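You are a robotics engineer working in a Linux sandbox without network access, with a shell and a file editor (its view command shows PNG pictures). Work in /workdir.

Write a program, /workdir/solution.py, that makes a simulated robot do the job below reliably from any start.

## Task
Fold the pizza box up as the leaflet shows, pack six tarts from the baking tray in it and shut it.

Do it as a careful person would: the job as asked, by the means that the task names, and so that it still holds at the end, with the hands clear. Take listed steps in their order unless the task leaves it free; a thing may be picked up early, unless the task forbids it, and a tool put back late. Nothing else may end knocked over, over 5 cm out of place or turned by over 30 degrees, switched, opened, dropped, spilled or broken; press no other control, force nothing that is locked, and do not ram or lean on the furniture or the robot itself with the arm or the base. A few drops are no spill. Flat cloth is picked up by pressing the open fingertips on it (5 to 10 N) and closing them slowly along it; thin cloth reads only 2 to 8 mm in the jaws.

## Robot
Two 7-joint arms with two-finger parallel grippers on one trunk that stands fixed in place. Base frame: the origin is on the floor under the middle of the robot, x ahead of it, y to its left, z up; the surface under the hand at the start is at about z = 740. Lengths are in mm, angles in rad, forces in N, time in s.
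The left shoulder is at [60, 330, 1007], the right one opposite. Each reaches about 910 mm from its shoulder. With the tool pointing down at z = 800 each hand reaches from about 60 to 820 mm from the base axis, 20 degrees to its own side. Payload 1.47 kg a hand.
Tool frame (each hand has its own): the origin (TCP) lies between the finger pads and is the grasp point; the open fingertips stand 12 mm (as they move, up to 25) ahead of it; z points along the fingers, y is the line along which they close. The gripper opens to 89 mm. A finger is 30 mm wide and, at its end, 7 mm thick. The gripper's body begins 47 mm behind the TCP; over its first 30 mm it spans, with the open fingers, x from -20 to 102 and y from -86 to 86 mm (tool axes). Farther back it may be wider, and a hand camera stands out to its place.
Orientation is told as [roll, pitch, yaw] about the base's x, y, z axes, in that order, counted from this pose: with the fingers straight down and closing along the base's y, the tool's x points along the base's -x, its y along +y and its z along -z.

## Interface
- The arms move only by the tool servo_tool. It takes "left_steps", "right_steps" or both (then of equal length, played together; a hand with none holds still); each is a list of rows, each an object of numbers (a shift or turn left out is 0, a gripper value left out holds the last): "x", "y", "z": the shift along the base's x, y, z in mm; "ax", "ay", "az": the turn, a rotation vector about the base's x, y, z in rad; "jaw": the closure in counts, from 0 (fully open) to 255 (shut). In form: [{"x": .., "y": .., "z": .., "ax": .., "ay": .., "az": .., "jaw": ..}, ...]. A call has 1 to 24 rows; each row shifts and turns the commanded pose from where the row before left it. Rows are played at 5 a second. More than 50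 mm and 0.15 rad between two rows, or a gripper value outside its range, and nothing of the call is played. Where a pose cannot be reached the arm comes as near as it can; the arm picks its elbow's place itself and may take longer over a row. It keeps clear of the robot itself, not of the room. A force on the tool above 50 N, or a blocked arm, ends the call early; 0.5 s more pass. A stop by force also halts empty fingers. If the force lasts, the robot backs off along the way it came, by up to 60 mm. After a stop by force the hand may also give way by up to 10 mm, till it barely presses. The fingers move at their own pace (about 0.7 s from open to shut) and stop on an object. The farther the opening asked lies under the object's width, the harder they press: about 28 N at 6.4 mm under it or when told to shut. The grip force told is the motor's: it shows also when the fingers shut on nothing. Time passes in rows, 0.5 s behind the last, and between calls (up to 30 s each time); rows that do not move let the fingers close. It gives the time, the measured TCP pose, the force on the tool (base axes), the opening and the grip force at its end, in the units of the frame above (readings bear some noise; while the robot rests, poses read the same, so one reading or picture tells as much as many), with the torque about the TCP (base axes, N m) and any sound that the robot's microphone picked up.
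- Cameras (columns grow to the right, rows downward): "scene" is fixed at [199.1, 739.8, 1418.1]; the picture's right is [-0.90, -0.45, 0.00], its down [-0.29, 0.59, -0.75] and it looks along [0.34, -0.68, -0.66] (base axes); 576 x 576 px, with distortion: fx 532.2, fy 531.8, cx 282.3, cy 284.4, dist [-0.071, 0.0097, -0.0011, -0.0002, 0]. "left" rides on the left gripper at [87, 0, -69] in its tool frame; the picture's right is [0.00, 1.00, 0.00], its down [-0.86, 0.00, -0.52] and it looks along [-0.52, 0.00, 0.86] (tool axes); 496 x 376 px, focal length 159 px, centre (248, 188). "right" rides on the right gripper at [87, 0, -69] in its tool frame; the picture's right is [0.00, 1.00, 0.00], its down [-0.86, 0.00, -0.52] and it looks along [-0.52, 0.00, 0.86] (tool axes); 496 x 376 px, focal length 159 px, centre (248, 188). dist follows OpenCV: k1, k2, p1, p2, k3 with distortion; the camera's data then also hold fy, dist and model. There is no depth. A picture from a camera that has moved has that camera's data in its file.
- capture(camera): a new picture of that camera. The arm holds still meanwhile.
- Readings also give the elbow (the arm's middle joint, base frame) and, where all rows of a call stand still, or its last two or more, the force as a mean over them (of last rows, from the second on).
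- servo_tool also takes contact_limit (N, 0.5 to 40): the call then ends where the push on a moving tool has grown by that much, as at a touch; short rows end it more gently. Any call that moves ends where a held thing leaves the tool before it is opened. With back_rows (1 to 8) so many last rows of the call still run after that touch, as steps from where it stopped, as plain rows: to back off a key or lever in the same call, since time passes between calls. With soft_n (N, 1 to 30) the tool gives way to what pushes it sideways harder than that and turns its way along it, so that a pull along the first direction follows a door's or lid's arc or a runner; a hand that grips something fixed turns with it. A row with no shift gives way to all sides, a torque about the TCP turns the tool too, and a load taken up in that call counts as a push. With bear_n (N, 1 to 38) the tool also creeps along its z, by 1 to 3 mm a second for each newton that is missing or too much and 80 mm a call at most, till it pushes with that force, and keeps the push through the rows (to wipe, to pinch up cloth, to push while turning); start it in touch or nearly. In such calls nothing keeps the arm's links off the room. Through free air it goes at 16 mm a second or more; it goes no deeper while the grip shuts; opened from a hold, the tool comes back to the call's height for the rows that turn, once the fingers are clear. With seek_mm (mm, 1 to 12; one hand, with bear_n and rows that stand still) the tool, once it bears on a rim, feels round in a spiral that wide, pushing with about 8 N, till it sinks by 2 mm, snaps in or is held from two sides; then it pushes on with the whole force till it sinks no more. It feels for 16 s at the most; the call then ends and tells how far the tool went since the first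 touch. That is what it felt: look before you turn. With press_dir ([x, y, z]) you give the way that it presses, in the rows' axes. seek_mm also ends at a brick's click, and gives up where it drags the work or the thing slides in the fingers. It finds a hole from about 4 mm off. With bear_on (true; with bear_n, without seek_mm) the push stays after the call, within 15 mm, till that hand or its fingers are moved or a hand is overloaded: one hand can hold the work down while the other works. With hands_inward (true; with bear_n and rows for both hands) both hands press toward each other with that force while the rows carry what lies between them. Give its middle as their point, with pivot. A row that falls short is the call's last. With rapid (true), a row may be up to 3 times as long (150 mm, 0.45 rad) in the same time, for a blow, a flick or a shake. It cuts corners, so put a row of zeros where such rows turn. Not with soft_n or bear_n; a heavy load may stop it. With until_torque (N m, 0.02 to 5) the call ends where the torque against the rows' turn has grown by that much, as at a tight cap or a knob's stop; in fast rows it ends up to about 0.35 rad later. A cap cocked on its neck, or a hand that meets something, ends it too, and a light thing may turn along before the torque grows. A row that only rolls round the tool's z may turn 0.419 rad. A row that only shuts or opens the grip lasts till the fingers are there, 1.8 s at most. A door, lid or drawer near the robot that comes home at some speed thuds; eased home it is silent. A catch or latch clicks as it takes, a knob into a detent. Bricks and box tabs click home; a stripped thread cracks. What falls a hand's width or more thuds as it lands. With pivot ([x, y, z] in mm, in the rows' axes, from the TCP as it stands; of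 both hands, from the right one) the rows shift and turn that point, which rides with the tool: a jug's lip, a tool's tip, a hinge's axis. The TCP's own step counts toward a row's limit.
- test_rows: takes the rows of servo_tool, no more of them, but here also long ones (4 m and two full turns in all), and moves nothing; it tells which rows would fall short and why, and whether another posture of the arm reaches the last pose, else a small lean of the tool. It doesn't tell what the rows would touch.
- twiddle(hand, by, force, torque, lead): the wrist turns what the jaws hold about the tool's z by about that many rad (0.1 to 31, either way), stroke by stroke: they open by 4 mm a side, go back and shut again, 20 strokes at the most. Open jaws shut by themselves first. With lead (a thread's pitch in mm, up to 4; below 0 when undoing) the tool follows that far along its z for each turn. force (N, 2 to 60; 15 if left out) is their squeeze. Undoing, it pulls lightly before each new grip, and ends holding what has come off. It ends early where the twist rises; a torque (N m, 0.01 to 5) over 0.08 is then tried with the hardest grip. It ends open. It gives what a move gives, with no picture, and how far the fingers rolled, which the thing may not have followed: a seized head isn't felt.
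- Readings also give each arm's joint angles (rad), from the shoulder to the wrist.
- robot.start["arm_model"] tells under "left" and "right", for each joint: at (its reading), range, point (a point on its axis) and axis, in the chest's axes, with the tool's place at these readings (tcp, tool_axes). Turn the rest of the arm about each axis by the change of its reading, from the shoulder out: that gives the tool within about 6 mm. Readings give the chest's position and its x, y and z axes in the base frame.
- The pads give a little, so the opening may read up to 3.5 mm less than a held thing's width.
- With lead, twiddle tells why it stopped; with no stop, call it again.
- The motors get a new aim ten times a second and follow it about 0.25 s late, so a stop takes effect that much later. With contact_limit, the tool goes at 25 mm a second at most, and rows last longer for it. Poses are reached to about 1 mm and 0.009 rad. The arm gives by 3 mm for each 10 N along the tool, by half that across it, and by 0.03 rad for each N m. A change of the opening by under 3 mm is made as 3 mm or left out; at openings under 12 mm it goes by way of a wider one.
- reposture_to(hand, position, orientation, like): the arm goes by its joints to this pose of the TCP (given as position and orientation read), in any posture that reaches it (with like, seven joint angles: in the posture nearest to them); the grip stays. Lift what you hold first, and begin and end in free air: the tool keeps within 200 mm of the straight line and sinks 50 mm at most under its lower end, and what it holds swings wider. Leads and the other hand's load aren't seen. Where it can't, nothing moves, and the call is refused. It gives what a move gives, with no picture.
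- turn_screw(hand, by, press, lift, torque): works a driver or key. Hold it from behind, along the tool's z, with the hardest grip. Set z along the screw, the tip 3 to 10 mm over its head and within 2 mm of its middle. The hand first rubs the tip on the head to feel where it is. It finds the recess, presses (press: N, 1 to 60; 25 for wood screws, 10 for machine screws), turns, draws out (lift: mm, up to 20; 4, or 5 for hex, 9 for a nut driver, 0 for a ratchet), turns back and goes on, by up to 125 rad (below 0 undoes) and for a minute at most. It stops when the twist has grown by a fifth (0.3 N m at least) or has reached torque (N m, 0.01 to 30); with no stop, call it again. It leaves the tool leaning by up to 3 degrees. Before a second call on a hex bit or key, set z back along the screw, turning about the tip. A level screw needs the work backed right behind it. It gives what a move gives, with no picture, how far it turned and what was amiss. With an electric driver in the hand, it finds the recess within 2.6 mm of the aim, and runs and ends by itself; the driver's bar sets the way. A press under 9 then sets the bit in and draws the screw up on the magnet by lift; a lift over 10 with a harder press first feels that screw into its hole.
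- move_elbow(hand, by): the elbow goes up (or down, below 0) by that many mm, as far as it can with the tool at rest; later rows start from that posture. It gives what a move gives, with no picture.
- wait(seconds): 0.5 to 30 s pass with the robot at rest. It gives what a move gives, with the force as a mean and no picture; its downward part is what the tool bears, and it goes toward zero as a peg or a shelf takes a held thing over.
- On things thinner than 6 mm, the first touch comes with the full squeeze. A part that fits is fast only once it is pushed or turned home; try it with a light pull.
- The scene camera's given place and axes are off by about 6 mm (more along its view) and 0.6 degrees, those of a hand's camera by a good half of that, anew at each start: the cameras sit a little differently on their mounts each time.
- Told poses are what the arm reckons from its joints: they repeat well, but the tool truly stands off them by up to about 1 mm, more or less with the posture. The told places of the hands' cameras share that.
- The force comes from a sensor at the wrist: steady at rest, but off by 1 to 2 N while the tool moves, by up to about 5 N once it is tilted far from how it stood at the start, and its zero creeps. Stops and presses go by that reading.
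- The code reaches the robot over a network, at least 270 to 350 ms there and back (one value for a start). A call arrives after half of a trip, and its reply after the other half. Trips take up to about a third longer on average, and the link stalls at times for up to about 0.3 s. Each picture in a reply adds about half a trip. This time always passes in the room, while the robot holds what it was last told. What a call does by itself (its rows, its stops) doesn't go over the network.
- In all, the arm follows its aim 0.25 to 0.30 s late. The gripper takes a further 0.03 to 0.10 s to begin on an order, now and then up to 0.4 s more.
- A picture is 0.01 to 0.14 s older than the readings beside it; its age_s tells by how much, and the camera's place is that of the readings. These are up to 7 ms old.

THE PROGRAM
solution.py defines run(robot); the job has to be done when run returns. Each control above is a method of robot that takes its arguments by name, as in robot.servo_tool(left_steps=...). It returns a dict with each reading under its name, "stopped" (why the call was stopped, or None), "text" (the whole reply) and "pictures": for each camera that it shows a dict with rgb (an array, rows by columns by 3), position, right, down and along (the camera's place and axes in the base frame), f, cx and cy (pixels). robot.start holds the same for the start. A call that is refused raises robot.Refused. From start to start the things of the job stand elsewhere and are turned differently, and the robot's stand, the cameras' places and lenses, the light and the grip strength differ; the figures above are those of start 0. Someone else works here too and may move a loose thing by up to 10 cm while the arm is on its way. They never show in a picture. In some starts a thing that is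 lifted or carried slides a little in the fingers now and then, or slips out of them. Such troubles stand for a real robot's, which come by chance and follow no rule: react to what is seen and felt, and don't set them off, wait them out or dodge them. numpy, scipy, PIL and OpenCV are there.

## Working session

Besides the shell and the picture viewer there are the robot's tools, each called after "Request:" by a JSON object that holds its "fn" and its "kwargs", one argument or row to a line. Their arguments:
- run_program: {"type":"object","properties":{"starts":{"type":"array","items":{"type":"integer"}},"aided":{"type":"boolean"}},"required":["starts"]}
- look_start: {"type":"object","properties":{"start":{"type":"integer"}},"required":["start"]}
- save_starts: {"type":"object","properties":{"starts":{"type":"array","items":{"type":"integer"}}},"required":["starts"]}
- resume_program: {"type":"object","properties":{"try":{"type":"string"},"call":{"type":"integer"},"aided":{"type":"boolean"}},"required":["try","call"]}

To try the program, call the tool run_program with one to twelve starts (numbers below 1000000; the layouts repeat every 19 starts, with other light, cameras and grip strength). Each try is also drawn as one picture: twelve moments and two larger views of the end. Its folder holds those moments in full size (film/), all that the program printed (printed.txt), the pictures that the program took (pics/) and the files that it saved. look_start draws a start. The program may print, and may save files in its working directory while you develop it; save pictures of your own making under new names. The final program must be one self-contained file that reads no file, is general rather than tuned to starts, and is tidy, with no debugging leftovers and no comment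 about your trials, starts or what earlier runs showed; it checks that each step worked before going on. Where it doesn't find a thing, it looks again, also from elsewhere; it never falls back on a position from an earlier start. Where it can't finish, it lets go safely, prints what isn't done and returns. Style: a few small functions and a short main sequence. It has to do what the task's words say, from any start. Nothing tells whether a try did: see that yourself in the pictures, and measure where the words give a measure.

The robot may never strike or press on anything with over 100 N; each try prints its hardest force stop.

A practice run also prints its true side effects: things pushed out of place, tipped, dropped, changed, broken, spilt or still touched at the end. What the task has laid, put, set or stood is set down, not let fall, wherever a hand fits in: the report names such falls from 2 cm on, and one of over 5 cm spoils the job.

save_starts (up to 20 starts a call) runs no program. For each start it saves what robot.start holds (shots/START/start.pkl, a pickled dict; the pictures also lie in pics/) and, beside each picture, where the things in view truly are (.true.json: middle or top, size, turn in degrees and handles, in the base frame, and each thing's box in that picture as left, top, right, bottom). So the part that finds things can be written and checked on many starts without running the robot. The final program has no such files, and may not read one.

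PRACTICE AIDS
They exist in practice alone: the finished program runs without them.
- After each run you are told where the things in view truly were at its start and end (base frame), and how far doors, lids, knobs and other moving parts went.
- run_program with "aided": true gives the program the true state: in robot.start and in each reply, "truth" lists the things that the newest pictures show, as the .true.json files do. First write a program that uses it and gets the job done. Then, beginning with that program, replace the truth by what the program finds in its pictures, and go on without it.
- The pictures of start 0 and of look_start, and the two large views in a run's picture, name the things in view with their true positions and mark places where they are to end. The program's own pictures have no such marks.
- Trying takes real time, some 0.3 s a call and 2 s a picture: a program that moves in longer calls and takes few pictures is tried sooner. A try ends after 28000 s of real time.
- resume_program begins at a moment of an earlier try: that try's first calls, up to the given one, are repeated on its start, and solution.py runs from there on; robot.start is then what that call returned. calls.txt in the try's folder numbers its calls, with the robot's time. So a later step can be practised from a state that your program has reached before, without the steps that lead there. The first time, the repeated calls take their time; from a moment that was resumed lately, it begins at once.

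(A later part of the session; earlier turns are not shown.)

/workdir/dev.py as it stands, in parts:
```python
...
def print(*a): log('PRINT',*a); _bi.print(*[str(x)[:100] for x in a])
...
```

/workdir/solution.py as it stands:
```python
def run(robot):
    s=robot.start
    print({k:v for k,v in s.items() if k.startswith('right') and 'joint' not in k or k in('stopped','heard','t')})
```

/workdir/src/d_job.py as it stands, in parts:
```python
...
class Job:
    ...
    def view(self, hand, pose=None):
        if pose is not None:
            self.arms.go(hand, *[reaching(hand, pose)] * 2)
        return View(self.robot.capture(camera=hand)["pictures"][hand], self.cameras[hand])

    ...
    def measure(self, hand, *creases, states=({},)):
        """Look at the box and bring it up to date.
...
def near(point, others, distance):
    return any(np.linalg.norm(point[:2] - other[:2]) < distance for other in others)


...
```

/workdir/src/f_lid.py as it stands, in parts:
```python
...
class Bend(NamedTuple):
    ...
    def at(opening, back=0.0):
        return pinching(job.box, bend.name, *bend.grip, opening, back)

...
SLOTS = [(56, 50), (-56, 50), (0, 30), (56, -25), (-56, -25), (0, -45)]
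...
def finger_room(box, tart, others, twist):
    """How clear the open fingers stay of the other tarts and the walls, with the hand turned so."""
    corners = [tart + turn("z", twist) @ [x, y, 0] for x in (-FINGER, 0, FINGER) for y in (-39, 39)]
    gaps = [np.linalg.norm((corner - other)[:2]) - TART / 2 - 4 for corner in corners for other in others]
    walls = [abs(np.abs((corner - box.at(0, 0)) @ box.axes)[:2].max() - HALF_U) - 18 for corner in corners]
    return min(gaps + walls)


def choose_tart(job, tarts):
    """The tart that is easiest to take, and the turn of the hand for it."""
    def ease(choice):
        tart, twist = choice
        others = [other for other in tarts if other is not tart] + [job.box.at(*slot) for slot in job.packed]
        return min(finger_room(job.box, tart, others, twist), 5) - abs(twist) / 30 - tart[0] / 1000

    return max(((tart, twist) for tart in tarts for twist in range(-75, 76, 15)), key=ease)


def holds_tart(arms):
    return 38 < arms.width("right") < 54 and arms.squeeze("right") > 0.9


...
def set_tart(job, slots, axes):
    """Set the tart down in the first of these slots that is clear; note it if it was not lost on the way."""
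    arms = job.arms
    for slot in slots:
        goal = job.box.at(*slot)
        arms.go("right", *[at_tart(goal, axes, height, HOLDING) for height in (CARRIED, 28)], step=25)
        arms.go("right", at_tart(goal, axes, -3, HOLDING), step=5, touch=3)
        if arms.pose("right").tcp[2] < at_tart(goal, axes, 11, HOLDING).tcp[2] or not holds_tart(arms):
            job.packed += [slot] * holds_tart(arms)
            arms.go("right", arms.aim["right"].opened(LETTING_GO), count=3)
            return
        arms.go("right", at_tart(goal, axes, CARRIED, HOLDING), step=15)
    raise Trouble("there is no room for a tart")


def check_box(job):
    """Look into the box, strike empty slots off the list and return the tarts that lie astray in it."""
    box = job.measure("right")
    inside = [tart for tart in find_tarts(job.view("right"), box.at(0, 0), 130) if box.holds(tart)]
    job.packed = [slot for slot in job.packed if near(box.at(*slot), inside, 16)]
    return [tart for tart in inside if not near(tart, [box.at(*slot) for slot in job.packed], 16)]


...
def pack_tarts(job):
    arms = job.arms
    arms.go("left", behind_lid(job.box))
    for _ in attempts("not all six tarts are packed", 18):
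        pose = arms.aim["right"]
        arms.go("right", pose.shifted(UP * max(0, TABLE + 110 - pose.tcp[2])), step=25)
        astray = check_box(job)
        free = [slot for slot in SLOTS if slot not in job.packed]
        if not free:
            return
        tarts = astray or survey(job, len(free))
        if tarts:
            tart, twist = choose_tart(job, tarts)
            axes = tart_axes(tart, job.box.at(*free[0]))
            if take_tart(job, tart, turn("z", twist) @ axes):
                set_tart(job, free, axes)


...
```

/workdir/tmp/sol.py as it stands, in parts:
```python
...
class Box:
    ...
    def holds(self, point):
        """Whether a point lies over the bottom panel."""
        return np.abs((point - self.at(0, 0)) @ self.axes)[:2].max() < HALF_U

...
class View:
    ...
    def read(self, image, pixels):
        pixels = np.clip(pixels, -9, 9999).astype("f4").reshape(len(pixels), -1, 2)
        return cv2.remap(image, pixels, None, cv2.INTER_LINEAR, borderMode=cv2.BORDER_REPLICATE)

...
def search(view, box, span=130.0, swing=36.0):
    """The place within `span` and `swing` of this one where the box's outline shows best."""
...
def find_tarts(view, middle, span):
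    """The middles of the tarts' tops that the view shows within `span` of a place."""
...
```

View /workdir/m1.png

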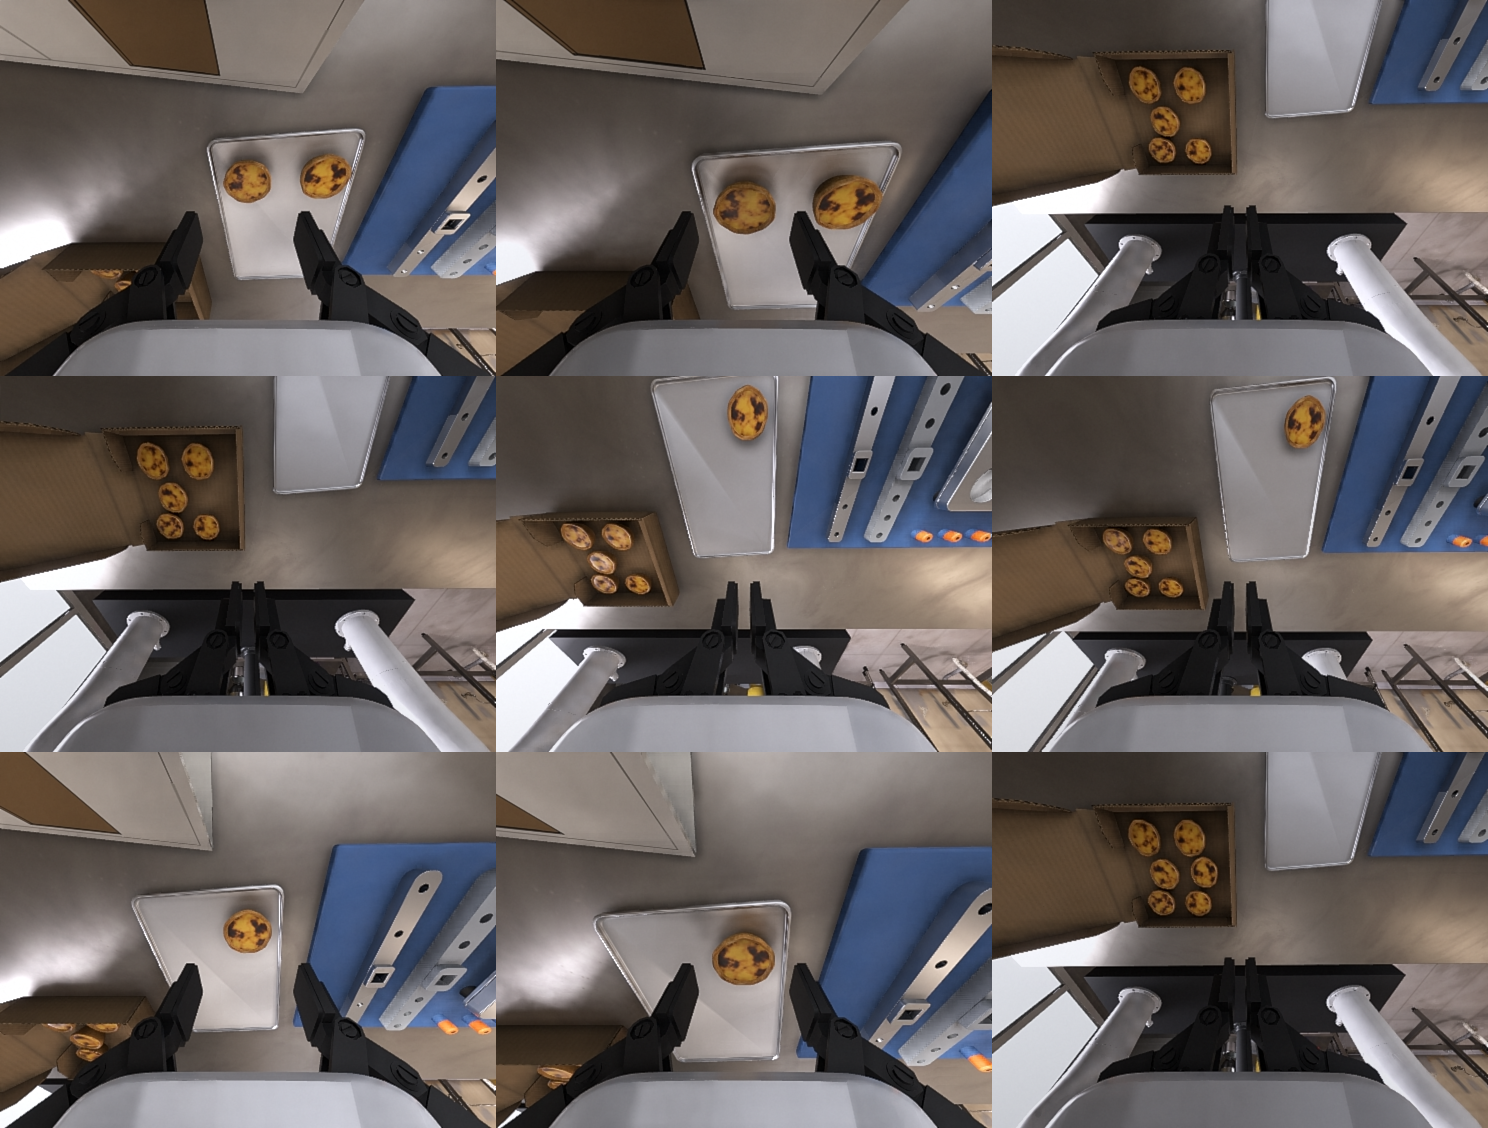

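Request:
{"fn": "resume_program", "kwargs": {
  "try": "105_start81018",
  "call": 373
}}

```text
start 81018: the program ran to its end; ended at 827 s after 0 calls; force stops 0; side effects: tart is still touched; picture: runs/107_start81018/film.png
truly, at the start (base frame, mm): pizza box middle [503.0, 220.0, 741.0], turned 5.0 degrees; tart middle [573.0, -72.0, 754.0], turned -152.0 degrees; pizza box inside top [503.0, 222.0, 743.0], turned 5.0 degrees; tart middle [662.0, -150.0, 754.0], turned 19.0 degrees; tart middle [579.0, -155.0, 754.0], turned -95.0 degrees; tart middle [657.0, -67.0, 754.0], turned -38.0 degrees; tart middle [489.0, -78.0, 754.0], turned 94.0 degrees; tart middle [495.0, -161.0, 754.0], turned 151.0 degrees; pizza box left side middle [384.0, 211.0, 741.0], turned to 0.0 degrees (shut 90.0, open 0.0); pizza box left front ear middle [394.0, 85.0, 741.0], turned to -0.0 degrees (shut 90.0, open 0.0); pizza box left back ear middle [375.0, 334.0, 741.0], turned to 0.0 degrees (shut 90.0, open 0.0); pizza box front wall middle [513.0, 96.0, 741.0], turned to -0.0 degrees (shut 90.0, open 0.0); baking tray middle [576.0, -114.0, 744.0], turned 94.0 degrees; pizza box back wall middle [493.0, 344.0, 741.0], turned to -0.0 degrees (shut 90.0, open 0.0); pizza box wall top middle [515.0, 71.0, 741.0], turned to 0.0 degrees (shut 90.0, open 0.0); rinse arm middle [605.0, -310.0, 762.0], turned 0.0 degrees
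truly, at the end (base frame, mm): pizza box middle [439.0, 119.0, 741.0], turned 0.0 degrees; tart middle [497.0, 168.0, 753.0], turned 94.0 degrees; pizza box inside top [439.0, 121.0, 743.0], turned 0.0 degrees; tart middle [385.0, 169.0, 753.0], turned 151.0 degrees; tart middle [439.0, 149.0, 753.0], turned -152.0 degrees; tart middle [495.0, 92.0, 753.0], turned -95.0 degrees; tart middle [383.0, 94.0, 753.0], turned -38.0 degrees; tart middle [442.0, 74.0, 753.0], turned 19.0 degrees; pizza box inner wall middle [440.0, 24.0, 764.0], turned to 87.3 degrees (shut 90.0, open 0.0); pizza box wall top middle [440.0, 21.0, 786.0], turned to 91.8 degrees (shut 90.0, open 0.0); pizza box front wall middle [440.0, 17.0, 764.0], turned to 89.4 degrees (shut 90.0, open 0.0); pizza box right front ear middle [507.0, 21.0, 764.0], turned to 89.6 degrees (shut 90.0, open 0.0); pizza box right side middle [536.0, 119.0, 764.0], turned to 90.3 degrees (shut 90.0, open 0.0); pizza box left side middle [343.0, 119.0, 764.0], turned to 90.3 degrees (shut 90.0, open 0.0); pizza box lid flap middle [439.0, 417.0, 893.0], turned to 60.2 degrees (shut 90.0, open 0.0); pizza box right back ear middle [510.0, 218.0, 764.0], turned to 88.6 degrees (shut 90.0, open 0.0)
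truly, parts that move: pizza box left side turns from 90 (shut) to 0 (open) degrees: 0 at the start, 0 to 90.3 on the way, 90.3 at the end; pizza box left front ear turns from 90 (shut) to 0 (open) degrees: -0 at the start, -0 to -0 on the way, -0 at the end; pizza box left back ear turns from 90 (shut) to 0 (open) degrees: 0 at the start, 0 to 88.5 on the way, 88.5 at the end; pizza box front wall turns from 90 (shut) to 0 (open) degrees: -0 at the start, -0 to 89.4 on the way, 89.4 at the end; pizza box back wall turns from 90 (shut) to 0 (open) degrees: -0 at the start, -0 to -0 on the way, -0 at the end; pizza box wall top turns from 90 (shut) to 0 (open) degrees: 0 at the start, 0 to 91.8 on the way, 91.8 at the end; pizza box lid flap turns from 90 (shut) to 0 (open) degrees: 60.2 at the start, 60.2 to 60.2 on the way, 60.2 at the end; pizza box left lid wing turns from 90 (shut) to 0 (open) degrees: 85.6 at the start, 85.6 to 85.6 on the way, 85.6 at the end
{'stopped': None, 't': 827.0, 'right_position': [440.9, 74.2, 768.0], 'right_orientation': [0.0, 0.002, 3.138], 'right_wrist_force': [-0.7, -0.4, 0.7], 'right_wrist_torque': [0.0, -0.11, 0.02], 'right_width': 44.7, 'right_gripper_force': 1.2, 'right_elbow': [156.9, -148.1, 1221.0]}
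```

```bash
cd /workdir && cp clean_v2.py solution.py && cat runs/0[6-9]*/log.txt runs/10*/log.txt 2>/dev/null | grep -o "w4[0-9]\.[0-9] g[0-9.]*" | awk '{print $2}' | sort | uniq -c | sort -k2.2n | tr '\n' ' '; echo; grep -h "held thing" runs/*/log.txt | cut -c1-150 | tail -30; grep -c . runs/101_start3006/log.txt; awk '/STEP 7/,/STEP 8/' runs/101_start3006/log.txt | cut -c1-130 | head -48
```

```text
      1 g10.5       1 g11.3       1 g11.6       1 g11.8       1 g11.9       1 g12.0       1 g12.1       1 g12.3       1 g12.4       1 g12.7       1 g13.6       1 g13.7       1 g13.8       1 g13.9       1 g14.6       1 g15.0       1 g15.4       1 g15.5       1 g15.6       1 g16.1       1 g16.9       1 g17.1       1 g17.4       1 g17.8       1 g17.9       1 g18.0       1 g18.1       1 g18.2       1 g18.4       1 g18.6       1 g18.9       1 g19.1       1 g19.4       1 g19.6       1 g20.4       1 g20.5       1 g20.8       1 g4.7       1 g4.8       1 g4.9       1 g5.0       1 g5.2       1 g5.3       1 g5.4       1 g5.6       1 g6.0       1 g6.2       1 g6.4       1 g6.5       1 g6.6       1 g6.7       1 g7.1       1 g7.2       1 g7.9       1 g8.0       1 g8.1       1 g8.3       1 g8.7       1 g8.9       2 g12.6       2 g13.4       2 g14.0       2 g14.3       2 g14.4       2 g16.0       2 g16.2       2 g17.3       2 g19.9       2 g20.0       2 g5.5       2 g5.8       2 g5.9       2 g6.3       2 g6.8       2 g6.9       2 g7.0       2 g7.6       2 g8.4       3 g14.2       3 g15.8       3 g16.5       3 g16.6       3 g17.0       3 g17.2       3 g18.8       3 g19.0       3 g4.2       3 g5.7       3 g6.1       4 g16.3       4 g16.4       4 g16.7       4 g17.5       4 g4.0       4 g4.4       4 g4.5       5 g16.8       5 g4.1       5 g4.3       5 g7.5       6 g3.5       6 g3.8       6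 g3.9       7 g3.4      10 g3.7      11 g0.6      11 g0.8      11 g3.6      13 g1.0      14 g0.3      14 g0.7      14 g3.2      15 g1.2      16 g0.4      17 g0.9      18 g1.1      18 g3.1      20 g1.4      20 g3.3      22 g0.5      24 g0.2      25 g1.3      27 g1.6      31 g1.5      35 g3.0      37 g1.7      48 g2.8      50 g2.9      51 g1.8      56 g1.9      62 g2.0      63 g2.1      68 g2.5      72 g2.7      78 g2.6      81 g0.0      82 g2.2      84 g0.1      87 g2.3      87 g2.4 
353  R 543,-176,770 F0,0,2 w47.2 g6.0 q 0.4 0.4 -0.1 2.1 0.1 0.6 0.2 STOP row 10 (right): held thing left tool; comma   
373  R 617,-157,770 F0,-0,0 w45.9 g1.6 q 0.5 0.6 -0.2 1.7 0.2 0.8 0.2 STOP row 10 (right): held thing left tool; comma   
411  R 701,-173,770 F1,-1,0 w47.2 g0.7 q 0.5 0.9 -0.4 1.3 0.4 1.0 0.0 STOP row 10 (right): held thing left tool; comma   
435  L 439,105,804 F0,2,2 w83.2 q 1.1 0.2 -0.7 2.4 0.9 0.6 -0.3 R 438,-40,841 F0,-3,0 w60.7 q 1.3 0.2 -0.9 2.4 1.4 0.9 -0.7 STOP row 3 (left): held th
440  L 439,102,793 F1,0,2 w84.8 q 1.2 0.2 -0.7 2.4 0.8 0.6 -0.2 STOP row 5 (left): held thing left tool; command   FL=90 LID=89 box=436,35,741,y0,t0
116  R 498,204,838 F0,0,1 w9.2 q 0.4 0.7 0.6 1.8 0.9 0.1 -1.5 STOP row 6 (right): held thing left tool; comman   
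171  R 475,176,772 F0,1,0 w33.7 q 1.1 0.9 -0.2 1.3 0.2 1.0 1.0 STOP row 2 (right): held thing left tool; comman   IW=49
173  R 476,173,769 F0,1,0 w29.9 q 1.1 0.9 -0.2 1.4 0.2 0.9 1.0 STOP row 2 (right): held thing left tool; comman   IW=55
318  R 660,-116,770 F0,0,0 w47.3 g4.4 q 0.7 0.9 -0.4 1.4 0.4 0.9 0.1 STOP row 10 (right): held thing left tool; comma   
337  R 664,-33,769 F0,0,0 w47.5 g5.5 q 0.7 1.0 -0.5 1.2 0.5 1.1 0.2 STOP row 10 (right): held thing left tool; comma   
356  R 742,-120,771 F0,0,0 w47.3 g4.9 q 0.6 1.1 -0.6 1.1 0.5 1.0 0.1 STOP row 10 (right): held thing left tool; comma   
387  R 666,-84,770 F0,0,0 w46.9 g3.4 q 0.9 1.0 -0.7 1.3 0.7 1.1 0.0 STOP row 10 (right): held thing left tool; comma   
415  L 440,221,796 F-1,0,1 w84.7 q 1.0 0.1 -0.8 2.5 0.7 0.6 -0.4 STOP row 3 (left): held thing left tool; command   
102  R 474,163,821 F-1,0,0 w7.9 q 0.1 0.8 0.9 2.1 0.6 -0.2 -1.2 STOP row 5 (right): held thing left tool; comman   box=478,218,741,y-18,t0
149  R 449,135,777 F0,0,0 w32.0 q 0.9 0.7 0.0 1.6 -0.0 0.8 1.2 STOP row 2 (right): held thing left tool; comman   IW=47
276  R 530,-165,769 F-0,0,-0 w47.5 g0.2 q 0.5 0.4 -0.1 2.1 0.1 0.6 0.3 STOP row 10 (right): held thing left tool; comma   
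277  L 410,465,1030 F0,-1,-1 w7.9 q 0.8 -0.4 -1.3 2.0 0.2 1.5 -0.5 R 531,-166,770 F0,0,0 w47.2 g5.8 q 0.5 0.4 -0.1 2.1 0.1 0.6 0.3 STOP row 1 (right):
308  R 697,-79,770 F-0,0,0 w47.5 g0.2 q 0.5 1.0 -0.2 1.1 0.2 1.1 0.3 STOP row 10 (right): held thing left tool; comma   
309  L 410,466,1029 F0,-1,-1 w7.9 q 0.8 -0.4 -1.3 2.0 0.2 1.5 -0.5 R 697,-79,770 F-1,-1,0 w47.9 g6.1 q 0.5 1.0 -0.2 1.1 0.2 1.1 0.3 STOP row 1 (right)
329  R 698,-161,770 F0,0,0 w46.1 g3.5 q 0.4 0.9 -0.3 1.3 0.3 1.0 0.1 STOP row 10 (right): held thing left tool; comma   
349  R 567,-118,769 F0,-0,0 w47.2 g1.0 q 0.8 0.6 -0.4 1.9 0.3 0.7 0.4 STOP row 10 (right): held thing left tool; comma   
369  R 614,-163,770 F0,0,0 w47.2 g5.4 q 0.7 0.7 -0.4 1.8 0.4 0.8 0.0 STOP row 10 (right): held thing left tool; comma   
397  L 438,174,793 F0,-1,0 w85.3 q 1.1 0.2 -0.8 2.5 0.7 0.6 -0.3 STOP row 4 (left): held thing left tool; command   T(496,154,753) T(384,153,753) T(44
117  R 502,87,835 F0,0,-1 w8.0 STOP row 6 (right): held thing left tool; comman   box=499,143,741,y-12,t0
143  R 504,86,823 F0,0,-1 w8.0 STOP row 5 (right): held thing left tool; comman   box=500,141,741,y-12,t0
169  R 499,87,822 F0,0,0 w8.0 STOP row 5 (right): held thing left tool; comman   box=499,140,741,y-12,t0
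195  R 498,85,829 F0,0,0 w8.0 STOP row 5 (right): held thing left tool; comman   box=498,139,741,y-12,t0
221  R 497,85,829 F1,0,0 w8.0 STOP row 5 (right): held thing left tool; comman   box=497,138,741,y-12,t0
247  R 494,83,830 F0,0,0 w8.0 STOP row 5 (right): held thing left tool; comman   box=496,137,741,y-12,t0
273  R 494,82,829 F0,0,-1 w8.0 STOP row 5 (right): held thing left tool; comman   box=495,136,741,y-13,t0
505
=== STEP 7 pack the tarts call 288
289  L 410,394,1029 F0,0,0 w7.9 q 0.7 -0.5 -1.0 2.2 0.2 1.4 -0.3    
290  R 438,-63,851 F1,0,1 w40.3 g0.1 q 0.4 0.1 0.2 2.2 -0.0 0.8 0.7    
291  R 398,-74,1011 F1,0,0 w8.9 q 0.4 -0.2 0.2 2.1 0.0 1.2 0.6    
292 cap right    
   MEAS right 438.6,32.5,y-0.0  err 1.6 -2.5 -0.0  q0.92
293 cap right    
294  R 545,-228,970 F0,0,1 w8.9 q 0.2 0.1 0.0 1.9 -0.0 1.1 0.2    
295 cap right    
296  R 555,-148,970 F0,0,1 w8.9 q 0.3 0.2 0.1 1.8 -0.0 1.2 0.4    
297 cap right    
298  R 518,-222,845 F1,0,1 w70.0 q 0.2 0.2 0.0 2.2 -0.0 0.8 0.2    
299 cap right    
300  R 518,-222,798 F1,0,1 w70.0 q 0.2 0.3 0.0 2.2 -0.0 0.6 0.3    
301 cap right    
302  R 519,-222,770 F1,0,0 w70.0 q 0.2 0.3 0.0 2.2 -0.0 0.6 0.3    
303  R 519,-222,771 F0,0,3 w43.9 g3.2 q 0.2 0.3 0.0 2.2 -0.0 0.6 0.3    
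304  R 518,-222,825 F1,0,1 w43.9 g3.8 q 0.2 0.2 0.0 2.2 -0.0 0.7 0.2    T(519,-222,808) 
305  R 492,84,798 F1,0,1 w43.9 g3.4 q 0.6 0.6 0.2 1.7 -0.1 0.9 0.8    T(492,84,781) BW=32
306  R 492,84,770 F1,0,1 w43.9 g3.0 q 0.6 0.7 0.2 1.7 -0.1 0.8 0.9 STOP row 7 (right): force on tool changed by as    T(492,85,753
307  L 410,395,1029 F0,0,0 w7.9 q 0.7 -0.5 -1.0 2.2 0.2 1.4 -0.3    
308  R 493,84,770 F0,0,1 w59.7 q 0.6 0.7 0.2 1.7 -0.1 0.8 0.8    
309  R 492,84,849 F0,0,1 w59.7 q 0.6 0.6 0.2 1.6 -0.1 1.0 0.8    
310  R 398,-78,1010 F0,0,0 w9.2 q 0.5 -0.2 0.1 2.1 0.0 1.2 0.6    
311 cap right    
   MEAS right 438.2,34.4,y-0.1  err 1.2 -0.6 -0.1  q0.99
312 cap right    
313  R 547,-229,970 F0,0,1 w9.2 q 0.3 0.1 -0.1 1.9 0.0 1.1 0.2    
314 cap right    
315  R 557,-149,969 F0,0,1 w9.2 q 0.4 0.2 -0.0 1.8 0.0 1.2 0.3    
316 cap right    
317  R 534,-143,844 F1,-1,1 w70.3 q 0.4 0.3 0.0 2.0 0.0 0.8 0.4    
318 cap right    
319  R 534,-143,798 F0,0,1 w70.3 q 0.4 0.4 0.0 2.1 0.0 0.7 0.4    
320 cap right    
321  R 536,-143,769 F0,0,1 w70.3 q 0.4 0.4 0.0 2.1 -0.0 0.6 0.4    
322  R 536,-143,769 F1,0,0 w45.5 g1.1 q 0.4 0.4 0.0 2.1 -0.0 0.6 0.4 STOP row 10 (right): held thing left tool; comma   
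323  L 410,395,1029 F0,0,0 w7.9 q 0.7 -0.5 -1.0 2.2 0.2 1.4 -0.3 R 536,-143,769 F1,0,0 w45.5 g1.3 q 0.4 0.4 0.0 2.1 -0.0 0.6 0.4  
324  R 535,-143,825 F1,0,0 w45.5 g1.1 q 0.4 0.3 0.0 2.1 -0.0 0.8 0.4    T(533,-143,809) 
325  R 382,85,798 F0,0,0 w45.5 g0.9 q 0.8 0.4 0.2 2.0 -0.1 0.7 1.0    T(380,86,782) 
326  R 382,85,768 F0,-0,2 w45.5 g1.2 q 0.8 0.5 0.1 2.0 -0.1 0.7 1.0    T(380,85,753) 
327  R 382,85,767 F0,0,1 w60.4 q 0.8 0.5 0.1 2.0 -0.1 0.6 1.0    
328  R 381,84,850 F1,0,1 w60.4 q 0.7 0.3 0.2 2.0 -0.1 0.8 1.0    
329  R 397,-74,1010 F1,-1,1 w7.6 q 0.6 -0.2 0.1 2.1 0.0 1.2 0.6    
330 cap right    
   MEAS right 438.9,33.5,y0.1  err 1.9 -1.5 0.1  q0.92
331 cap right    
332  R 545,-228,970 F1,0,1 w7.6 q 0.4 0.1 -0.2 1.9 0.0 1.1 0.2    
```

```bash
cd /workdir && python3 - <<'E'
import glob,re,numpy as np
H=[];E=[]
for f in sorted(glob.glob('runs/*/log.txt')):
    n=int(f.split('/')[1][:3])
    if n<80: continue
    t=open(f).read()
    for l in t.splitlines():
        m=re.search(r'R (-?\d+),(-?\d+),(\d+) F\S+ w(4\d\.\d) g([\d.]+)',l)
        if m:
            w,g=float(m[4]),float(m[5])
            (E if w<42 else H).append((w,g,n))
H=np.array(H);E=np.array(E)
print(len(H),len(E),'empty max',E[:,1].max(),np.percentile(E[:,1],[50,90,99]))
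for w in np.arange(42,48,0.5):
    s=H[(H[:,0]>=w)&(H[:,0]<w+.5)]
    if len(s): print(w,len(s),np.round(np.percentile(s[:,1],[0,5,50,95,100]),1))
E
grep -n "HOLDING\|holds_tart\|packed" src/*.py
```

```text
858 92 empty max 3.3 [0.1   0.2   2.481]
42.0 19 [0.  0.1 0.5 1.2 1.5]
42.5 38 [0.2 0.2 0.8 1.5 1.9]
43.0 23 [0.4 0.5 1.2 1.8 2.2]
43.5 35 [0.9 0.9 1.8 4.4 4.5]
44.0 39 [0.  1.7 3.3 4.2 4.4]
44.5 91 [0.  0.  2.5 3.4 4.1]
45.0 123 [0.1 0.2 2.5 3.6 6.1]
45.5 337 [0.2 1.1 2.4 3.  5. ]
46.0 107 [0.  1.7 2.4 6.2 8.7]
46.5 11 [3.4 3.8 4.8 7.  7.5]
47.0 13 [0.5 0.6 5.4 6.6 7. ]
47.5 18 [ 0.2  0.2  5.   8.9 12. ]
src/d_job.py:16:        self.packed = []         # the slots of the box that have been filled
src/f_lid.py:172:AROUND, HOLDING, LETTING_GO = 70.0, 44.5, 60.0      # the jaws' openings at a tart
src/f_lid.py:205:        others = [other for other in tarts if other is not tart] + [job.box.at(*slot) for slot in job.packed]
src/f_lid.py:211:def holds_tart(arms):
src/f_lid.py:226:    job.source = at_tart(tart, axes, 0, HOLDING)
src/f_lid.py:227:    arms.go("right", *[job.source.opened(HOLDING + gap) for gap in (10.5, 7, 3.5, 0, 0)], count=2)
src/f_lid.py:228:    if not holds_tart(arms):
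src/f_lid.py:240:        arms.go("right", *[at_tart(goal, axes, height, HOLDING) for height in (CARRIED, 28)], step=25)
src/f_lid.py:241:        arms.go("right", at_tart(goal, axes, -3, HOLDING), step=5, touch=3)
src/f_lid.py:242:        if arms.pose("right").tcp[2] < at_tart(goal, axes, 11, HOLDING).tcp[2] or not holds_tart(arms):
src/f_lid.py:243:            job.packed += [slot] * holds_tart(arms)
src/f_lid.py:246:        arms.go("right", at_tart(goal, axes, CARRIED, HOLDING), step=15)
src/f_lid.py:254:    job.packed = [slot for slot in job.packed if near(box.at(*slot), inside, 16)]
src/f_lid.py:255:    return [tart for tart in inside if not near(tart, [box.at(*slot) for slot in job.packed], 16)]
src/f_lid.py:266:    for _ in attempts("not all six tarts are packed", 18):
src/f_lid.py:270:        free = [slot for slot in SLOTS if slot not in job.packed]
src/f_lid.py:371:    here = arms.pose("right").opened(HOLDING)
src/f_lid.py:385:            if hand == "right" and job.source and holds_tart(arms):
src/f_lid.py:424:    print("The box is folded, packed with six tarts and shut.")
```

```bash
cd /workdir && python3 - <<'E'
import glob,re,numpy as np
for f in sorted(glob.glob('runs/*/log.txt')):
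    n=int(f.split('/')[1][:3])
    if n<78: continue
    t=open(f).read()
    if '=== STEP 7' not in t: continue
    t=t.split('=== STEP 7')[1].split('=== STEP 8')[0]
    o=[];cur=[]
    for l in t.splitlines():
        m=re.search(r'R (-?\d+),(-?\d+),(\d+) F\S+ w(4[2-9]\.\d) g([\d.]+)',l)
        if m: cur.append((float(m[4]),float(m[5]),'held' in l))
        elif cur and 'cap' in l:
            g=[c[1] for c in cur]; o.append('%.1f:%.1f-%.1f%s'%(cur[-1][0],min(g),max(g),'*'*any(c[2] for c in cur))); cur=[]
    print(f.split('/')[1],' '.join(o))
E
```

```text
079_start0 45.5:1.6-4.1* 45.5:2.4-2.6 44.8:1.7-3.7* 45.5:2.3-3.0 45.5:2.2-2.8 45.5:1.8-2.4
079_start6 46.0:2.0-2.6 46.0:2.1-2.7 45.6:2.2-2.6 45.6:2.1-2.6 46.0:1.7-2.9 45.6:2.5-3.0
079_start7 46.1:2.3-2.8 45.4:2.4-3.3 45.4:2.1-5.9* 45.4:2.4-2.7 46.1:2.1-2.5 45.4:2.4-3.1
081_start1 46.2:1.7-2.5 45.9:1.9-2.7 45.9:2.2-2.9 44.8:0.0-2.2* 45.5:1.3-2.4 45.5:1.8-2.8 46.2:1.7-2.6
081_start2 45.5:2.7-3.4 46.0:2.0-2.9 45.5:2.0-2.4 45.5:2.3-8.0* 45.5:2.1-2.7 46.0:1.7-2.7
081_start3 45.6:1.7-2.2* 45.6:2.0-2.9 45.6:2.3-2.9 45.9:2.1-2.6 45.6:2.2-2.6 45.2:2.6-3.3
081_start4 45.6:1.1-4.2* 45.6:1.8-2.9 45.6:2.2-2.7 46.1:1.9-3.0 45.6:2.1-3.2 45.6:2.2-3.3
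081_start5 45.6:2.0-2.7 45.6:1.6-3.2 45.6:2.4-2.6 46.1:2.4-3.0 45.6:2.6-3.0 45.6:2.2-2.9
083_start10 44.8:1.8-6.4* 45.6:0.5-5.6* 45.2:1.4-2.4 44.0:0.0-12.0* 45.2:2.4-8.4* 45.6:2.0-2.9 46.0:1.3-7.5* 44.4:1.1-3.0*
083_start11 45.2:2.8-3.8 44.5:0.0-3.7* 45.6:1.8-2.4 45.2:1.8-2.6 45.6:2.2-3.0 45.6:2.4-2.7 45.2:0.0-2.7* 45.6:2.4-3.0
083_start12 45.6:1.3-2.1* 46.0:2.2-2.8 45.2:2.3-2.9 46.0:2.1-2.4 45.6:1.4-2.6 45.6:2.2-2.7
083_start13 44.9:2.0-5.8* 45.6:2.6-2.8 45.6:2.3-2.4 45.6:2.4-3.0 45.6:2.1-2.8 45.6:1.6-4.3*
083_start8 45.9:1.9-2.4 45.9:1.7-2.2 45.6:2.3-2.9 45.9:1.9-3.1 45.9:1.7-2.4 45.6:2.0-2.6
083_start9 45.6:2.5-3.0 45.9:2.0-2.5 45.6:2.3-2.7 45.6:2.1-2.9 45.9:1.8-2.9 45.6:1.9-2.4
084_start10 43.6:4.0-4.5 44.0:3.6-5.7* 45.2:2.5-8.7* 44.4:0.9-4.8* 44.0:3.0-8.4* 44.4:1.0-2.7*
091_start1006 45.6:2.5-2.8 45.1:0.1-2.3* 45.6:2.0-3.0 46.1:2.1-2.8 45.6:2.4-2.9 46.1:1.9-2.2 45.1:2.2-2.6
091_start14 46.0:1.5-2.8 45.5:2.2-2.9 46.0:2.2-2.3 46.0:2.2-2.7 45.5:2.0-2.4 46.0:1.8-2.9
091_start18 45.6:2.4-2.9 45.6:1.9-3.0 45.6:2.3-3.0 45.6:2.2-2.9 45.6:2.4-3.1 46.0:2.0-2.5
093_start20 45.6:2.6-3.1 45.6:2.3-3.1 45.2:2.7-2.9 45.2:2.4-2.9 46.0:2.1-6.3* 45.6:2.2-2.9
093_start23 44.8:2.8-3.4 45.1:1.8-3.1 45.1:2.5-2.9 44.8:2.8-3.8 44.8:3.0-3.3 44.8:2.2-3.6
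093_start25 45.0:2.6-3.9 45.0:2.5-3.3 45.0:2.6-3.5 45.3:2.7-3.2 45.0:2.5-3.6 45.9:1.4-2.1*
093_start34 46.1:1.8-2.9 45.5:2.0-3.1 45.5:2.0-2.7 46.1:1.8-2.8 45.5:2.6-3.0 45.5:2.5-2.7
093_start35 44.5:3.2-4.1 44.5:0.0-6.2* 45.6:1.9-4.2* 44.5:0.7-2.5* 44.9:2.4-4.3* 45.6:2.2-5.2* 45.6:2.2-8.3*
093_start36 44.1:3.6-4.4 44.8:1.7-7.0* 49.6:0.9-3.0* 44.1:3.6-4.0 44.5:0.9-2.9* 44.1:3.7-4.3
101_start1900 44.9:1.2-4.3* 44.4:2.3-4.4* 44.0:3.3-3.9 45.1:2.4-7.5* 45.5:1.9-6.3* 44.9:0.5-3.0*
101_start1904 44.8:1.8-4.7* 45.5:1.9-2.7 45.5:2.0-4.3* 45.5:1.8-4.1* 44.5:3.0-3.6 45.2:1.8-5.7*
101_start3006 43.9:3.0-3.8 45.5:0.9-1.3* 45.2:2.5-6.0* 45.9:1.0-1.6* 44.9:2.7-3.2 44.9:0.7-2.1*
101_start3015 45.5:2.2-2.9 45.1:2.3-3.3 46.0:1.6-4.4* 45.5:2.2-5.5* 46.4:2.1-4.9* 46.0:1.0-3.4*
101_start700051 46.4:0.0-3.3 45.7:0.2-5.8* 45.7:0.2-6.1* 45.7:1.7-3.5* 45.4:1.0-2.4* 45.4:1.5-5.4*
```

```bash
cd /workdir && for r in 101_start700051 101_start1900 093_start35; do echo == $r; awk '/STEP 7/,/STEP 8/' runs/$r/log.txt | sed -E 's/ q( -?[0-9.]+){7}//g; s/L [0-9,]+ F[-0-9,]+ w[0-9.]+ //' | grep -E "w4[2-9]|w59|w60" | cut -c1-120 | head -44; done
```

```text
== 101_start700051
257  R 529,-81,770 F0,0,0 w44.6 g3.3    T(528,-82,754) 
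258  R 528,-81,825 F-0,0,-1 w44.6 g2.5    T(527,-82,809) 
259  R 497,158,797 F0,0,-1 w44.6 g3.2    T(496,158,781) BW=30
260  R 497,157,769 F0,0,-1 w46.4 g0.0 STOP row 7 (right): force on tool changed by as    T(496,157,753) 
262  R 497,157,769 F0,0,-0 w60.5    
263  R 496,157,848 F0,0,-1 w60.1    
276  R 530,-165,769 F-0,0,-0 w47.5 g0.2 STOP row 10 (right): held thing left tool; comma   
277  R 531,-166,770 F0,0,0 w47.2 g5.8 STOP row 1 (right): held thing left tool; comman   
278  R 531,-166,770 F0,0,0 w45.7 g2.8    
279  R 531,-166,825 F0,0,-1 w45.7 g2.2    T(530,-167,808) 
280  R 384,156,798 F-0,0,-1 w45.7 g1.7    T(384,156,782) 
281  R 384,156,769 F-1,-1,2 w45.7 g2.1    T(384,156,753) 
282  R 384,155,767 F-0,0,-1 w60.5    
283  R 384,155,850 F-0,0,-1 w60.5    
308  R 697,-79,770 F-0,0,0 w47.5 g0.2 STOP row 10 (right): held thing left tool; comma   
309  R 697,-79,770 F-1,-1,0 w47.9 g6.1 STOP row 1 (right): held thing left tool; comman   
310  R 697,-79,770 F-0,0,0 w45.7 g2.1    
311  R 697,-78,824 F0,0,-1 w45.4 g2.0    T(696,-79,808) 
312  R 441,135,798 F0,0,-1 w45.4 g2.4    T(440,135,782) 
313  R 441,135,769 F0,0,0 w45.7 g2.5 STOP row 7 (right): force on tool changed by as    T(440,135,753) 
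315  R 441,135,769 F0,0,0 w60.1    
316  R 440,135,849 F-0,-1,-1 w60.1    
329  R 698,-161,770 F0,0,0 w46.1 g3.5 STOP row 10 (right): held thing left tool; comma   
330  R 698,-161,770 F0,0,0 w45.7 g2.1    
331  R 698,-161,825 F0,0,-2 w45.7 g1.9    T(698,-162,809) 
332  R 496,79,799 F0,0,-1 w45.7 g2.2    T(496,79,783) 
333  R 495,80,768 F0,0,0 w45.7 g1.7 STOP row 7 (right): force on tool changed by as    T(495,80,753) 
335  R 496,79,768 F0,-0,-1 w60.5    
336  R 495,80,849 F-0,0,-0 w60.5    
349  R 567,-118,769 F0,-0,0 w47.2 g1.0 STOP row 10 (right): held thing left tool; comma   
350  R 566,-119,770 F0,0,-1 w45.4 g2.4    
351  R 566,-118,825 F0,0,-1 w45.4 g2.4    T(565,-119,809) 
352  R 384,81,798 F0,0,-1 w45.4 g2.1    T(383,81,783) 
353  R 383,81,768 F0,0,0 w45.4 g2.2 STOP row 7 (right): force on tool changed by as    T(382,81,753) 
355  R 383,81,768 F0,0,-0 w60.1    
356  R 384,81,851 F0,0,-1 w60.1    
369  R 614,-163,770 F0,0,0 w47.2 g5.4 STOP row 10 (right): held thing left tool; comma   
370  R 614,-163,770 F0,0,0 w45.4 g2.1    
371  R 615,-163,825 F0,0,-1 w45.4 g2.1    T(615,-164,809) 
372  R 440,60,797 F0,0,-1 w45.4 g1.5    T(440,60,781) 
373  R 440,59,769 F0,0,0 w45.4 g2.2 STOP row 7 (right): force on tool changed by as    T(441,59,753) 
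375  R 440,59,769 F0,0,0 w59.8    
376  R 439,59,849 F0,0,0 w59.8    
== 101_start1900
251  R 492,-201,770 F0,0,0 w45.5 g4.3 STOP row 10 (right): held thing left tool; comma   
252  R 492,-202,770 F0,0,1 w44.9 g1.9    
253  R 492,-201,825 F0,0,0 w44.9 g2.5    T(493,-201,809) 
254  R 495,110,798 F0,0,0 w44.9 g1.2    T(496,110,782) BW=28
255  R 495,110,768 F0,0,2 w44.9 g2.3    T(496,110,753) 
256  R 495,110,767 F0,0,0 w59.6    
257  R 495,110,850 F0,0,-0 w59.6    
270  R 494,-118,770 F0,0,0 w47.5 g4.4 STOP row 10 (right): held thing left tool; comma   
271  R 494,-118,770 F0,0,1 w44.4 g2.8    
272  R 495,-118,825 F0,0,0 w44.4 g2.3    T(494,-118,809) 
273  R 383,110,798 F0,0,0 w44.4 g2.5    T(382,111,782) 
274  R 384,110,769 F0,0,1 w44.4 g2.3 STOP row 7 (right): force on tool changed by as    T(383,111,753) 
276  R 384,111,769 F0,0,0 w60.1    
277  R 383,110,850 F-0,0,0 w60.1    
290  R 577,-202,770 F0,0,2 w44.0 g3.9    
291  R 576,-202,824 F0,0,-0 w43.6 g3.3    T(575,-203,808) 
292  R 439,90,798 F0,0,0 w43.6 g3.9    T(437,90,782) 
293  R 439,90,769 F0,1,1 w44.0 g3.7 STOP row 7 (right): force on tool changed by as    T(437,90,753) 
295  R 439,90,769 F0,0,0 w60.5    
296  R 438,89,850 F0,0,0 w60.5    
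309  R 578,-119,770 F0,0,1 w46.9 g7.5 STOP row 10 (right): held thing left tool; comma   
310  R 578,-120,770 F0,0,1 w47.3 g7.0 STOP row 1 (right): held thing left tool; comman   
311  R 579,-120,770 F-1,0,2 w45.1 g3.1    
312  R 578,-120,825 F0,0,0 w45.1 g2.9    T(577,-121,808) 
313  R 494,35,798 F0,0,0 w45.1 g2.4    T(494,35,781) 
314  R 495,35,769 F0,0,0 w45.1 g2.4 STOP row 7 (right): force on tool changed by as    T(494,35,753) 
316  R 495,35,769 F0,0,0 w59.6    
317  R 495,35,849 F0,0,0 w59.6    
330  R 660,-204,770 F0,0,0 w47.3 g6.3 STOP row 10 (right): held thing left tool; comma   
331  R 660,-205,770 F0,0,0 w46.4 g3.3 STOP row 1 (right): held thing left tool; comman   
332  R 660,-205,770 F0,0,0 w45.5 g1.9    
333  R 660,-205,825 F0,0,0 w45.5 g2.0    T(660,-205,809) 
334  R 383,34,798 F0,0,0 w45.5 g2.4    T(382,35,783) 
335  R 383,34,768 F0,0,0 w45.5 g2.2 STOP row 7 (right): force on tool changed by as    T(383,35,753) 
337  R 383,35,768 F0,0,0 w60.5    
338  R 383,34,850 F0,0,0 w60.5    
351  R 662,-122,769 F0,0,0 w47.5 g0.5 STOP row 10 (right): held thing left tool; comma   
352  R 662,-122,770 F0,0,1 w44.9 g2.3    
353  R 663,-123,825 F0,0,0 w44.9 g3.0    T(662,-123,809) 
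354  R 438,15,798 F0,0,0 w44.9 g3.0    T(438,15,782) 
355  R 439,14,768 F0,0,0 w44.9 g2.9 STOP row 7 (right): force on tool changed by as    T(438,15,753) 
357  R 439,14,768 F0,0,0 w60.5    
358  R 437,14,850 F0,0,0 w60.5    
== 093_start35
254  R 506,-133,770 F-1,-1,2 w44.5 g3.5    
255  R 506,-133,825 F0,0,-0 w44.5 g3.2    T(504,-134,809) 
256  R 496,106,797 F0,-1,-1 w44.5 g4.1    T(495,106,780) BW=32
257  R 497,106,769 F0,-0,0 w44.5 g3.6 STOP row 7 (right): force on tool changed by as    T(495,105,753) 
259  R 497,106,769 F0,-0,0 w59.5    
260  R 496,105,850 F0,-1,0 w59.5    
273  R 510,-214,770 F0,0,0 w46.9 g6.2 STOP row 10 (right): held thing left tool; comma   
274  R 509,-214,770 F0,0,0 w45.2 g2.6    
276  R 509,-215,825 F0,-0,0 w44.5 g0.2    
277  R 385,109,798 F0,0,0 w44.5 g0.0    
278  R 385,108,767 F0,0,0 w44.5 g0.1    
279  R 385,108,767 F0,-0,0 w60.5    
280  R 385,108,850 F0,-1,0 w60.5    
305  R 519,-187,771 F0,0,0 w46.9 g4.2 STOP row 10 (right): held thing left tool; comma   
306  R 519,-187,771 F-1,0,2 w45.6 g2.2    
307  R 520,-187,825 F0,0,-1 w45.6 g2.2    T(518,-188,808) 
308  R 386,108,798 F0,-1,0 w45.6 g1.9    T(385,108,781) 
309  R 386,109,769 F0,-0,2 w45.6 g2.3    T(385,109,753) 
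310  R 386,108,767 F0,0,0 w60.5    
311  R 386,108,850 F0,-1,0 w60.5    
324  R 590,-127,770 F0,-1,0 w47.6 g0.7 STOP row 10 (right): held thing left tool; comma   
325  R 589,-127,770 F0,-0,0 w44.5 g2.1    
326  R 589,-127,825 F0,-1,-1 w44.5 g2.3    T(588,-128,809) 
327  R 441,89,798 F0,-1,0 w44.5 g2.5    T(440,89,782) 
328  R 441,88,768 F0,0,-0 w44.5 g2.4 STOP row 7 (right): force on tool changed by as    T(439,88,753) 
330  R 441,88,768 F0,-0,0 w60.5    
331  R 441,88,850 F0,-1,0 w60.5    
344  R 594,-210,770 F0,-1,0 w46.2 g4.3 STOP row 10 (right): held thing left tool; comma   
345  R 594,-210,770 F0,-1,0 w44.9 g2.6    
346  R 594,-210,825 F0,-1,-1 w44.9 g2.6    T(592,-211,809) 
347  R 497,33,798 F0,-1,-1 w44.9 g2.4    T(495,33,781) 
348  R 497,33,768 F0,0,0 w44.9 g2.4 STOP row 7 (right): force on tool changed by as    T(496,33,753) 
350  R 497,33,768 F0,0,0 w59.5    
351  R 497,34,850 F0,0,0 w59.5    
364  R 674,-124,770 F0,-1,1 w46.2 g5.2 STOP row 10 (right): held thing left tool; comma   
365  R 674,-124,770 F0,0,1 w45.2 g2.5    
366  R 675,-124,824 F0,-1,-1 w45.2 g2.2    T(672,-126,808) 
367  R 386,33,797 F0,-1,0 w45.2 g2.9    T(384,33,781) 
368  R 387,33,768 F0,-1,0 w45.6 g2.7 STOP row 7 (right): force on tool changed by as    T(385,33,753) 
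370  R 387,33,768 F0,-1,0 w59.8    
371  R 386,33,849 F0,-1,-1 w59.8    
384  R 677,-206,769 F0,-0,0 w46.9 g6.5 STOP row 10 (right): held thing left tool; comma   
385  R 678,-207,770 F-0,0,1 w47.6 g8.3 STOP row 1 (right): held thing left tool; comman   
386  R 678,-206,769 F0,0,0 w46.2 g7.9 STOP row 1 (right): held thing left tool; comman   
```

```bash
cd /workdir && python3 - <<'E'
import re
p='src/f_lid.py'; s=open(p).read()
def rep(a,b):
    global s
    assert s.count(a)==1,a
    s=s.replace(a,b)
rep('''def choose_tart(job, tarts):
    """The tart that is easiest to take, and the turn of the hand for it."""
    def ease(choice):
        tart, twist = choice
        others = [other for other in tarts if other is not tart] + [job.box.at(*slot) for slot in job.packed]
        return min(finger_room(job.box, tart, others, twist), 5) - abs(twist) / 30 - tart[0] / 1000
''','''def choose_tart(box, tarts, packed):
    """The tart that is easiest to take, and the turn of the hand for it."""
    def ease(choice):
        tart, twist = choice
        others = [other for other in tarts + packed if other is not tart]
        return min(finger_room(box, tart, others, twist), 5) - abs(twist) / 30 - tart[0] / 1000
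''')
rep('''    """Set the tart down in the first of these slots that is clear; note it if it was not lost on the way."""''',
    '''    """Set the tart down in the first of these slots that is clear."""''')
rep('''            job.packed += [slot] * holds_tart(arms)
''','')
rep('''    """Look into the box, strike empty slots off the list and return the tarts that lie astray in it."""
    box = job.measure("right")
    inside = [tart for tart in find_tarts(job.view("right"), box.at(0, 0), 130) if box.holds(tart)]
    job.packed = [slot for slot in job.packed if near(box.at(*slot), inside, 16)]
    return [tart for tart in inside if not near(tart, [box.at(*slot) for slot in job.packed], 16)]
''','''    """Look into the box. Returns its free slots, the tarts in it and those of them that lie astray."""
    box = job.measure("right")
    packed = [tart for tart in find_tarts(job.view("right"), box.at(0, 0), 130) if box.holds(tart)]
    free = [slot for slot in SLOTS if not near(box.at(*slot), packed, 16)]
    return free, packed, [tart for tart in packed if not near(tart, [box.at(*slot) for slot in SLOTS], 16)]
''')
rep('''        astray = check_box(job)
        free = [slot for slot in SLOTS if slot not in job.packed]
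''','''        free, packed, astray = check_box(job)
''')
rep("choose_tart(job, tarts)\n","choose_tart(job.box, tarts, packed)\n")
open(p,'w').write(s)
p='src/d_job.py'; s=open(p).read()
rep("        self.packed = []         # the slots of the box that have been filled\n","")
open(p,'w').write(s)
E
./mk "STOP=2" "SHOWQ=True"
```

```text
(no output)
```

Request:
{"fn": "run_program", "kwargs": {
  "starts": [3008],
  "aided": true
}}

```text
start 3008: the program ran to its end; ended at 331 s after 132 calls; force stops 0; side effects: pizza box is still touched; picture: runs/108_start3008/film.png
truly, at the start (base frame, mm): pizza box middle [473.0, 272.0, 742.0], turned 39.0 degrees; tart middle [678.0, 35.0, 754.0], turned -37.0 degrees; pizza box inside top [472.0, 274.0, 743.0], turned 39.0 degrees; tart middle [511.0, 20.0, 754.0], turned 95.0 degrees; tart middle [602.0, -55.0, 754.0], turned -94.0 degrees; tart middle [518.0, -62.0, 754.0], turned 152.0 degrees; tart middle [595.0, 27.0, 754.0], turned -151.0 degrees; tart middle [686.0, -48.0, 754.0], turned 20.0 degrees; pizza box left side middle [381.0, 197.0, 742.0], turned to 0.0 degrees (shut 90.0, open 0.0); pizza box front wall middle [552.0, 176.0, 741.0], turned to -0.0 degrees (shut 90.0, open 0.0); pizza box back wall middle [395.0, 368.0, 741.0], turned to -0.0 degrees (shut 90.0, open 0.0); pizza box right side middle [566.0, 348.0, 741.0], turned to -0.0 degrees (shut 90.0, open 0.0); pizza box wall top middle [569.0, 156.0, 741.0], turned to -0.0 degrees (shut 90.0, open 0.0); pizza box left front ear middle [462.0, 99.0, 742.0], turned to 0.0 degrees (shut 90.0, open 0.0); pizza box left back ear middle [303.0, 292.0, 742.0], turned to 0.0 degrees (shut 90.0, open 0.0); pizza box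 inner wall middle [585.0, 136.0, 741.0], turned to 0.0 degrees (shut 90.0, open 0.0)
truly, at the end (base frame, mm): pizza box middle [470.0, 332.0, 741.0], turned -12.0 degrees; tart middle [678.0, 35.0, 754.0], turned -37.0 degrees; pizza box inside top [471.0, 334.0, 743.0], turned -12.0 degrees; tart middle [602.0, -55.0, 754.0], turned -94.0 degrees; tart middle [595.0, 27.0, 754.0], turned -151.0 degrees; tart middle [686.0, -48.0, 754.0], turned 20.0 degrees; pizza box front wall middle [445.0, 210.0, 742.0], turned to 0.1 degrees (shut 90.0, open 0.0); pizza box right side middle [563.0, 312.0, 764.0], turned to 94.6 degrees (shut 90.0, open 0.0); pizza box wall top middle [439.0, 185.0, 742.0], turned to 0.0 degrees (shut 90.0, open 0.0); pizza box right front ear middle [556.0, 191.0, 765.0], turned to -40.0 degrees (shut 90.0, open 0.0); pizza box left side middle [376.0, 352.0, 764.0], turned to 91.0 degrees (shut 90.0, open 0.0); pizza box inner wall middle [434.0, 160.0, 742.0], turned to 0.0 degrees (shut 90.0, open 0.0); pizza box left front ear middle [338.0, 234.0, 764.0], turned to -27.7 degrees (shut 90.0, open 0.0); pizza box back wall middle [496.0, 453.0, 742.0], turned to 0.1 degrees (shut 90.0, open 0.0); pizza box right back ear middle [604.0, 424.0, 765.0], turned to -40.1 degrees (shut 90.0, open 0.0); pizza box left back ear middle [390.0, 472.0, 764.0], turned to -27.8 degrees (shut 90.0, open 0.0)
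truly, parts that move: pizza box left side turns from 90 (shut) to 0 (open) degrees: 0 at the start, 0 to 152.6 on the way, 91 at the end; pizza box front wall turns from 90 (shut) to 0 (open) degrees: -0 at the start, -0 to 0.2 on the way, 0.1 at the end; pizza box back wall turns from 90 (shut) to 0 (open) degrees: -0 at the start, -0 to 0.1 on the way, 0.1 at the end; pizza box right side turns from 90 (shut) to 0 (open) degrees: -0 at the start, -0.1 to 158.5 on the way, 94.6 at the end; pizza box wall top turns from 90 (shut) to 0 (open) degrees: -0 at the start, -0 to 0.1 on the way, 0 at the end; pizza box left front ear turns from 90 (shut) to 0 (open) degrees: 0 at the start, -52.4 to 0 on the way, -27.7 at the end; pizza box left back ear turns from 90 (shut) to 0 (open) degrees: 0 at the start, -52.3 to 0.3 on the way, -27.8 at the end; pizza box inner wall turns from 90 (shut) to 0 (open) degrees: 0 at the start, 0 to 0 on the way, 0 at the end
```

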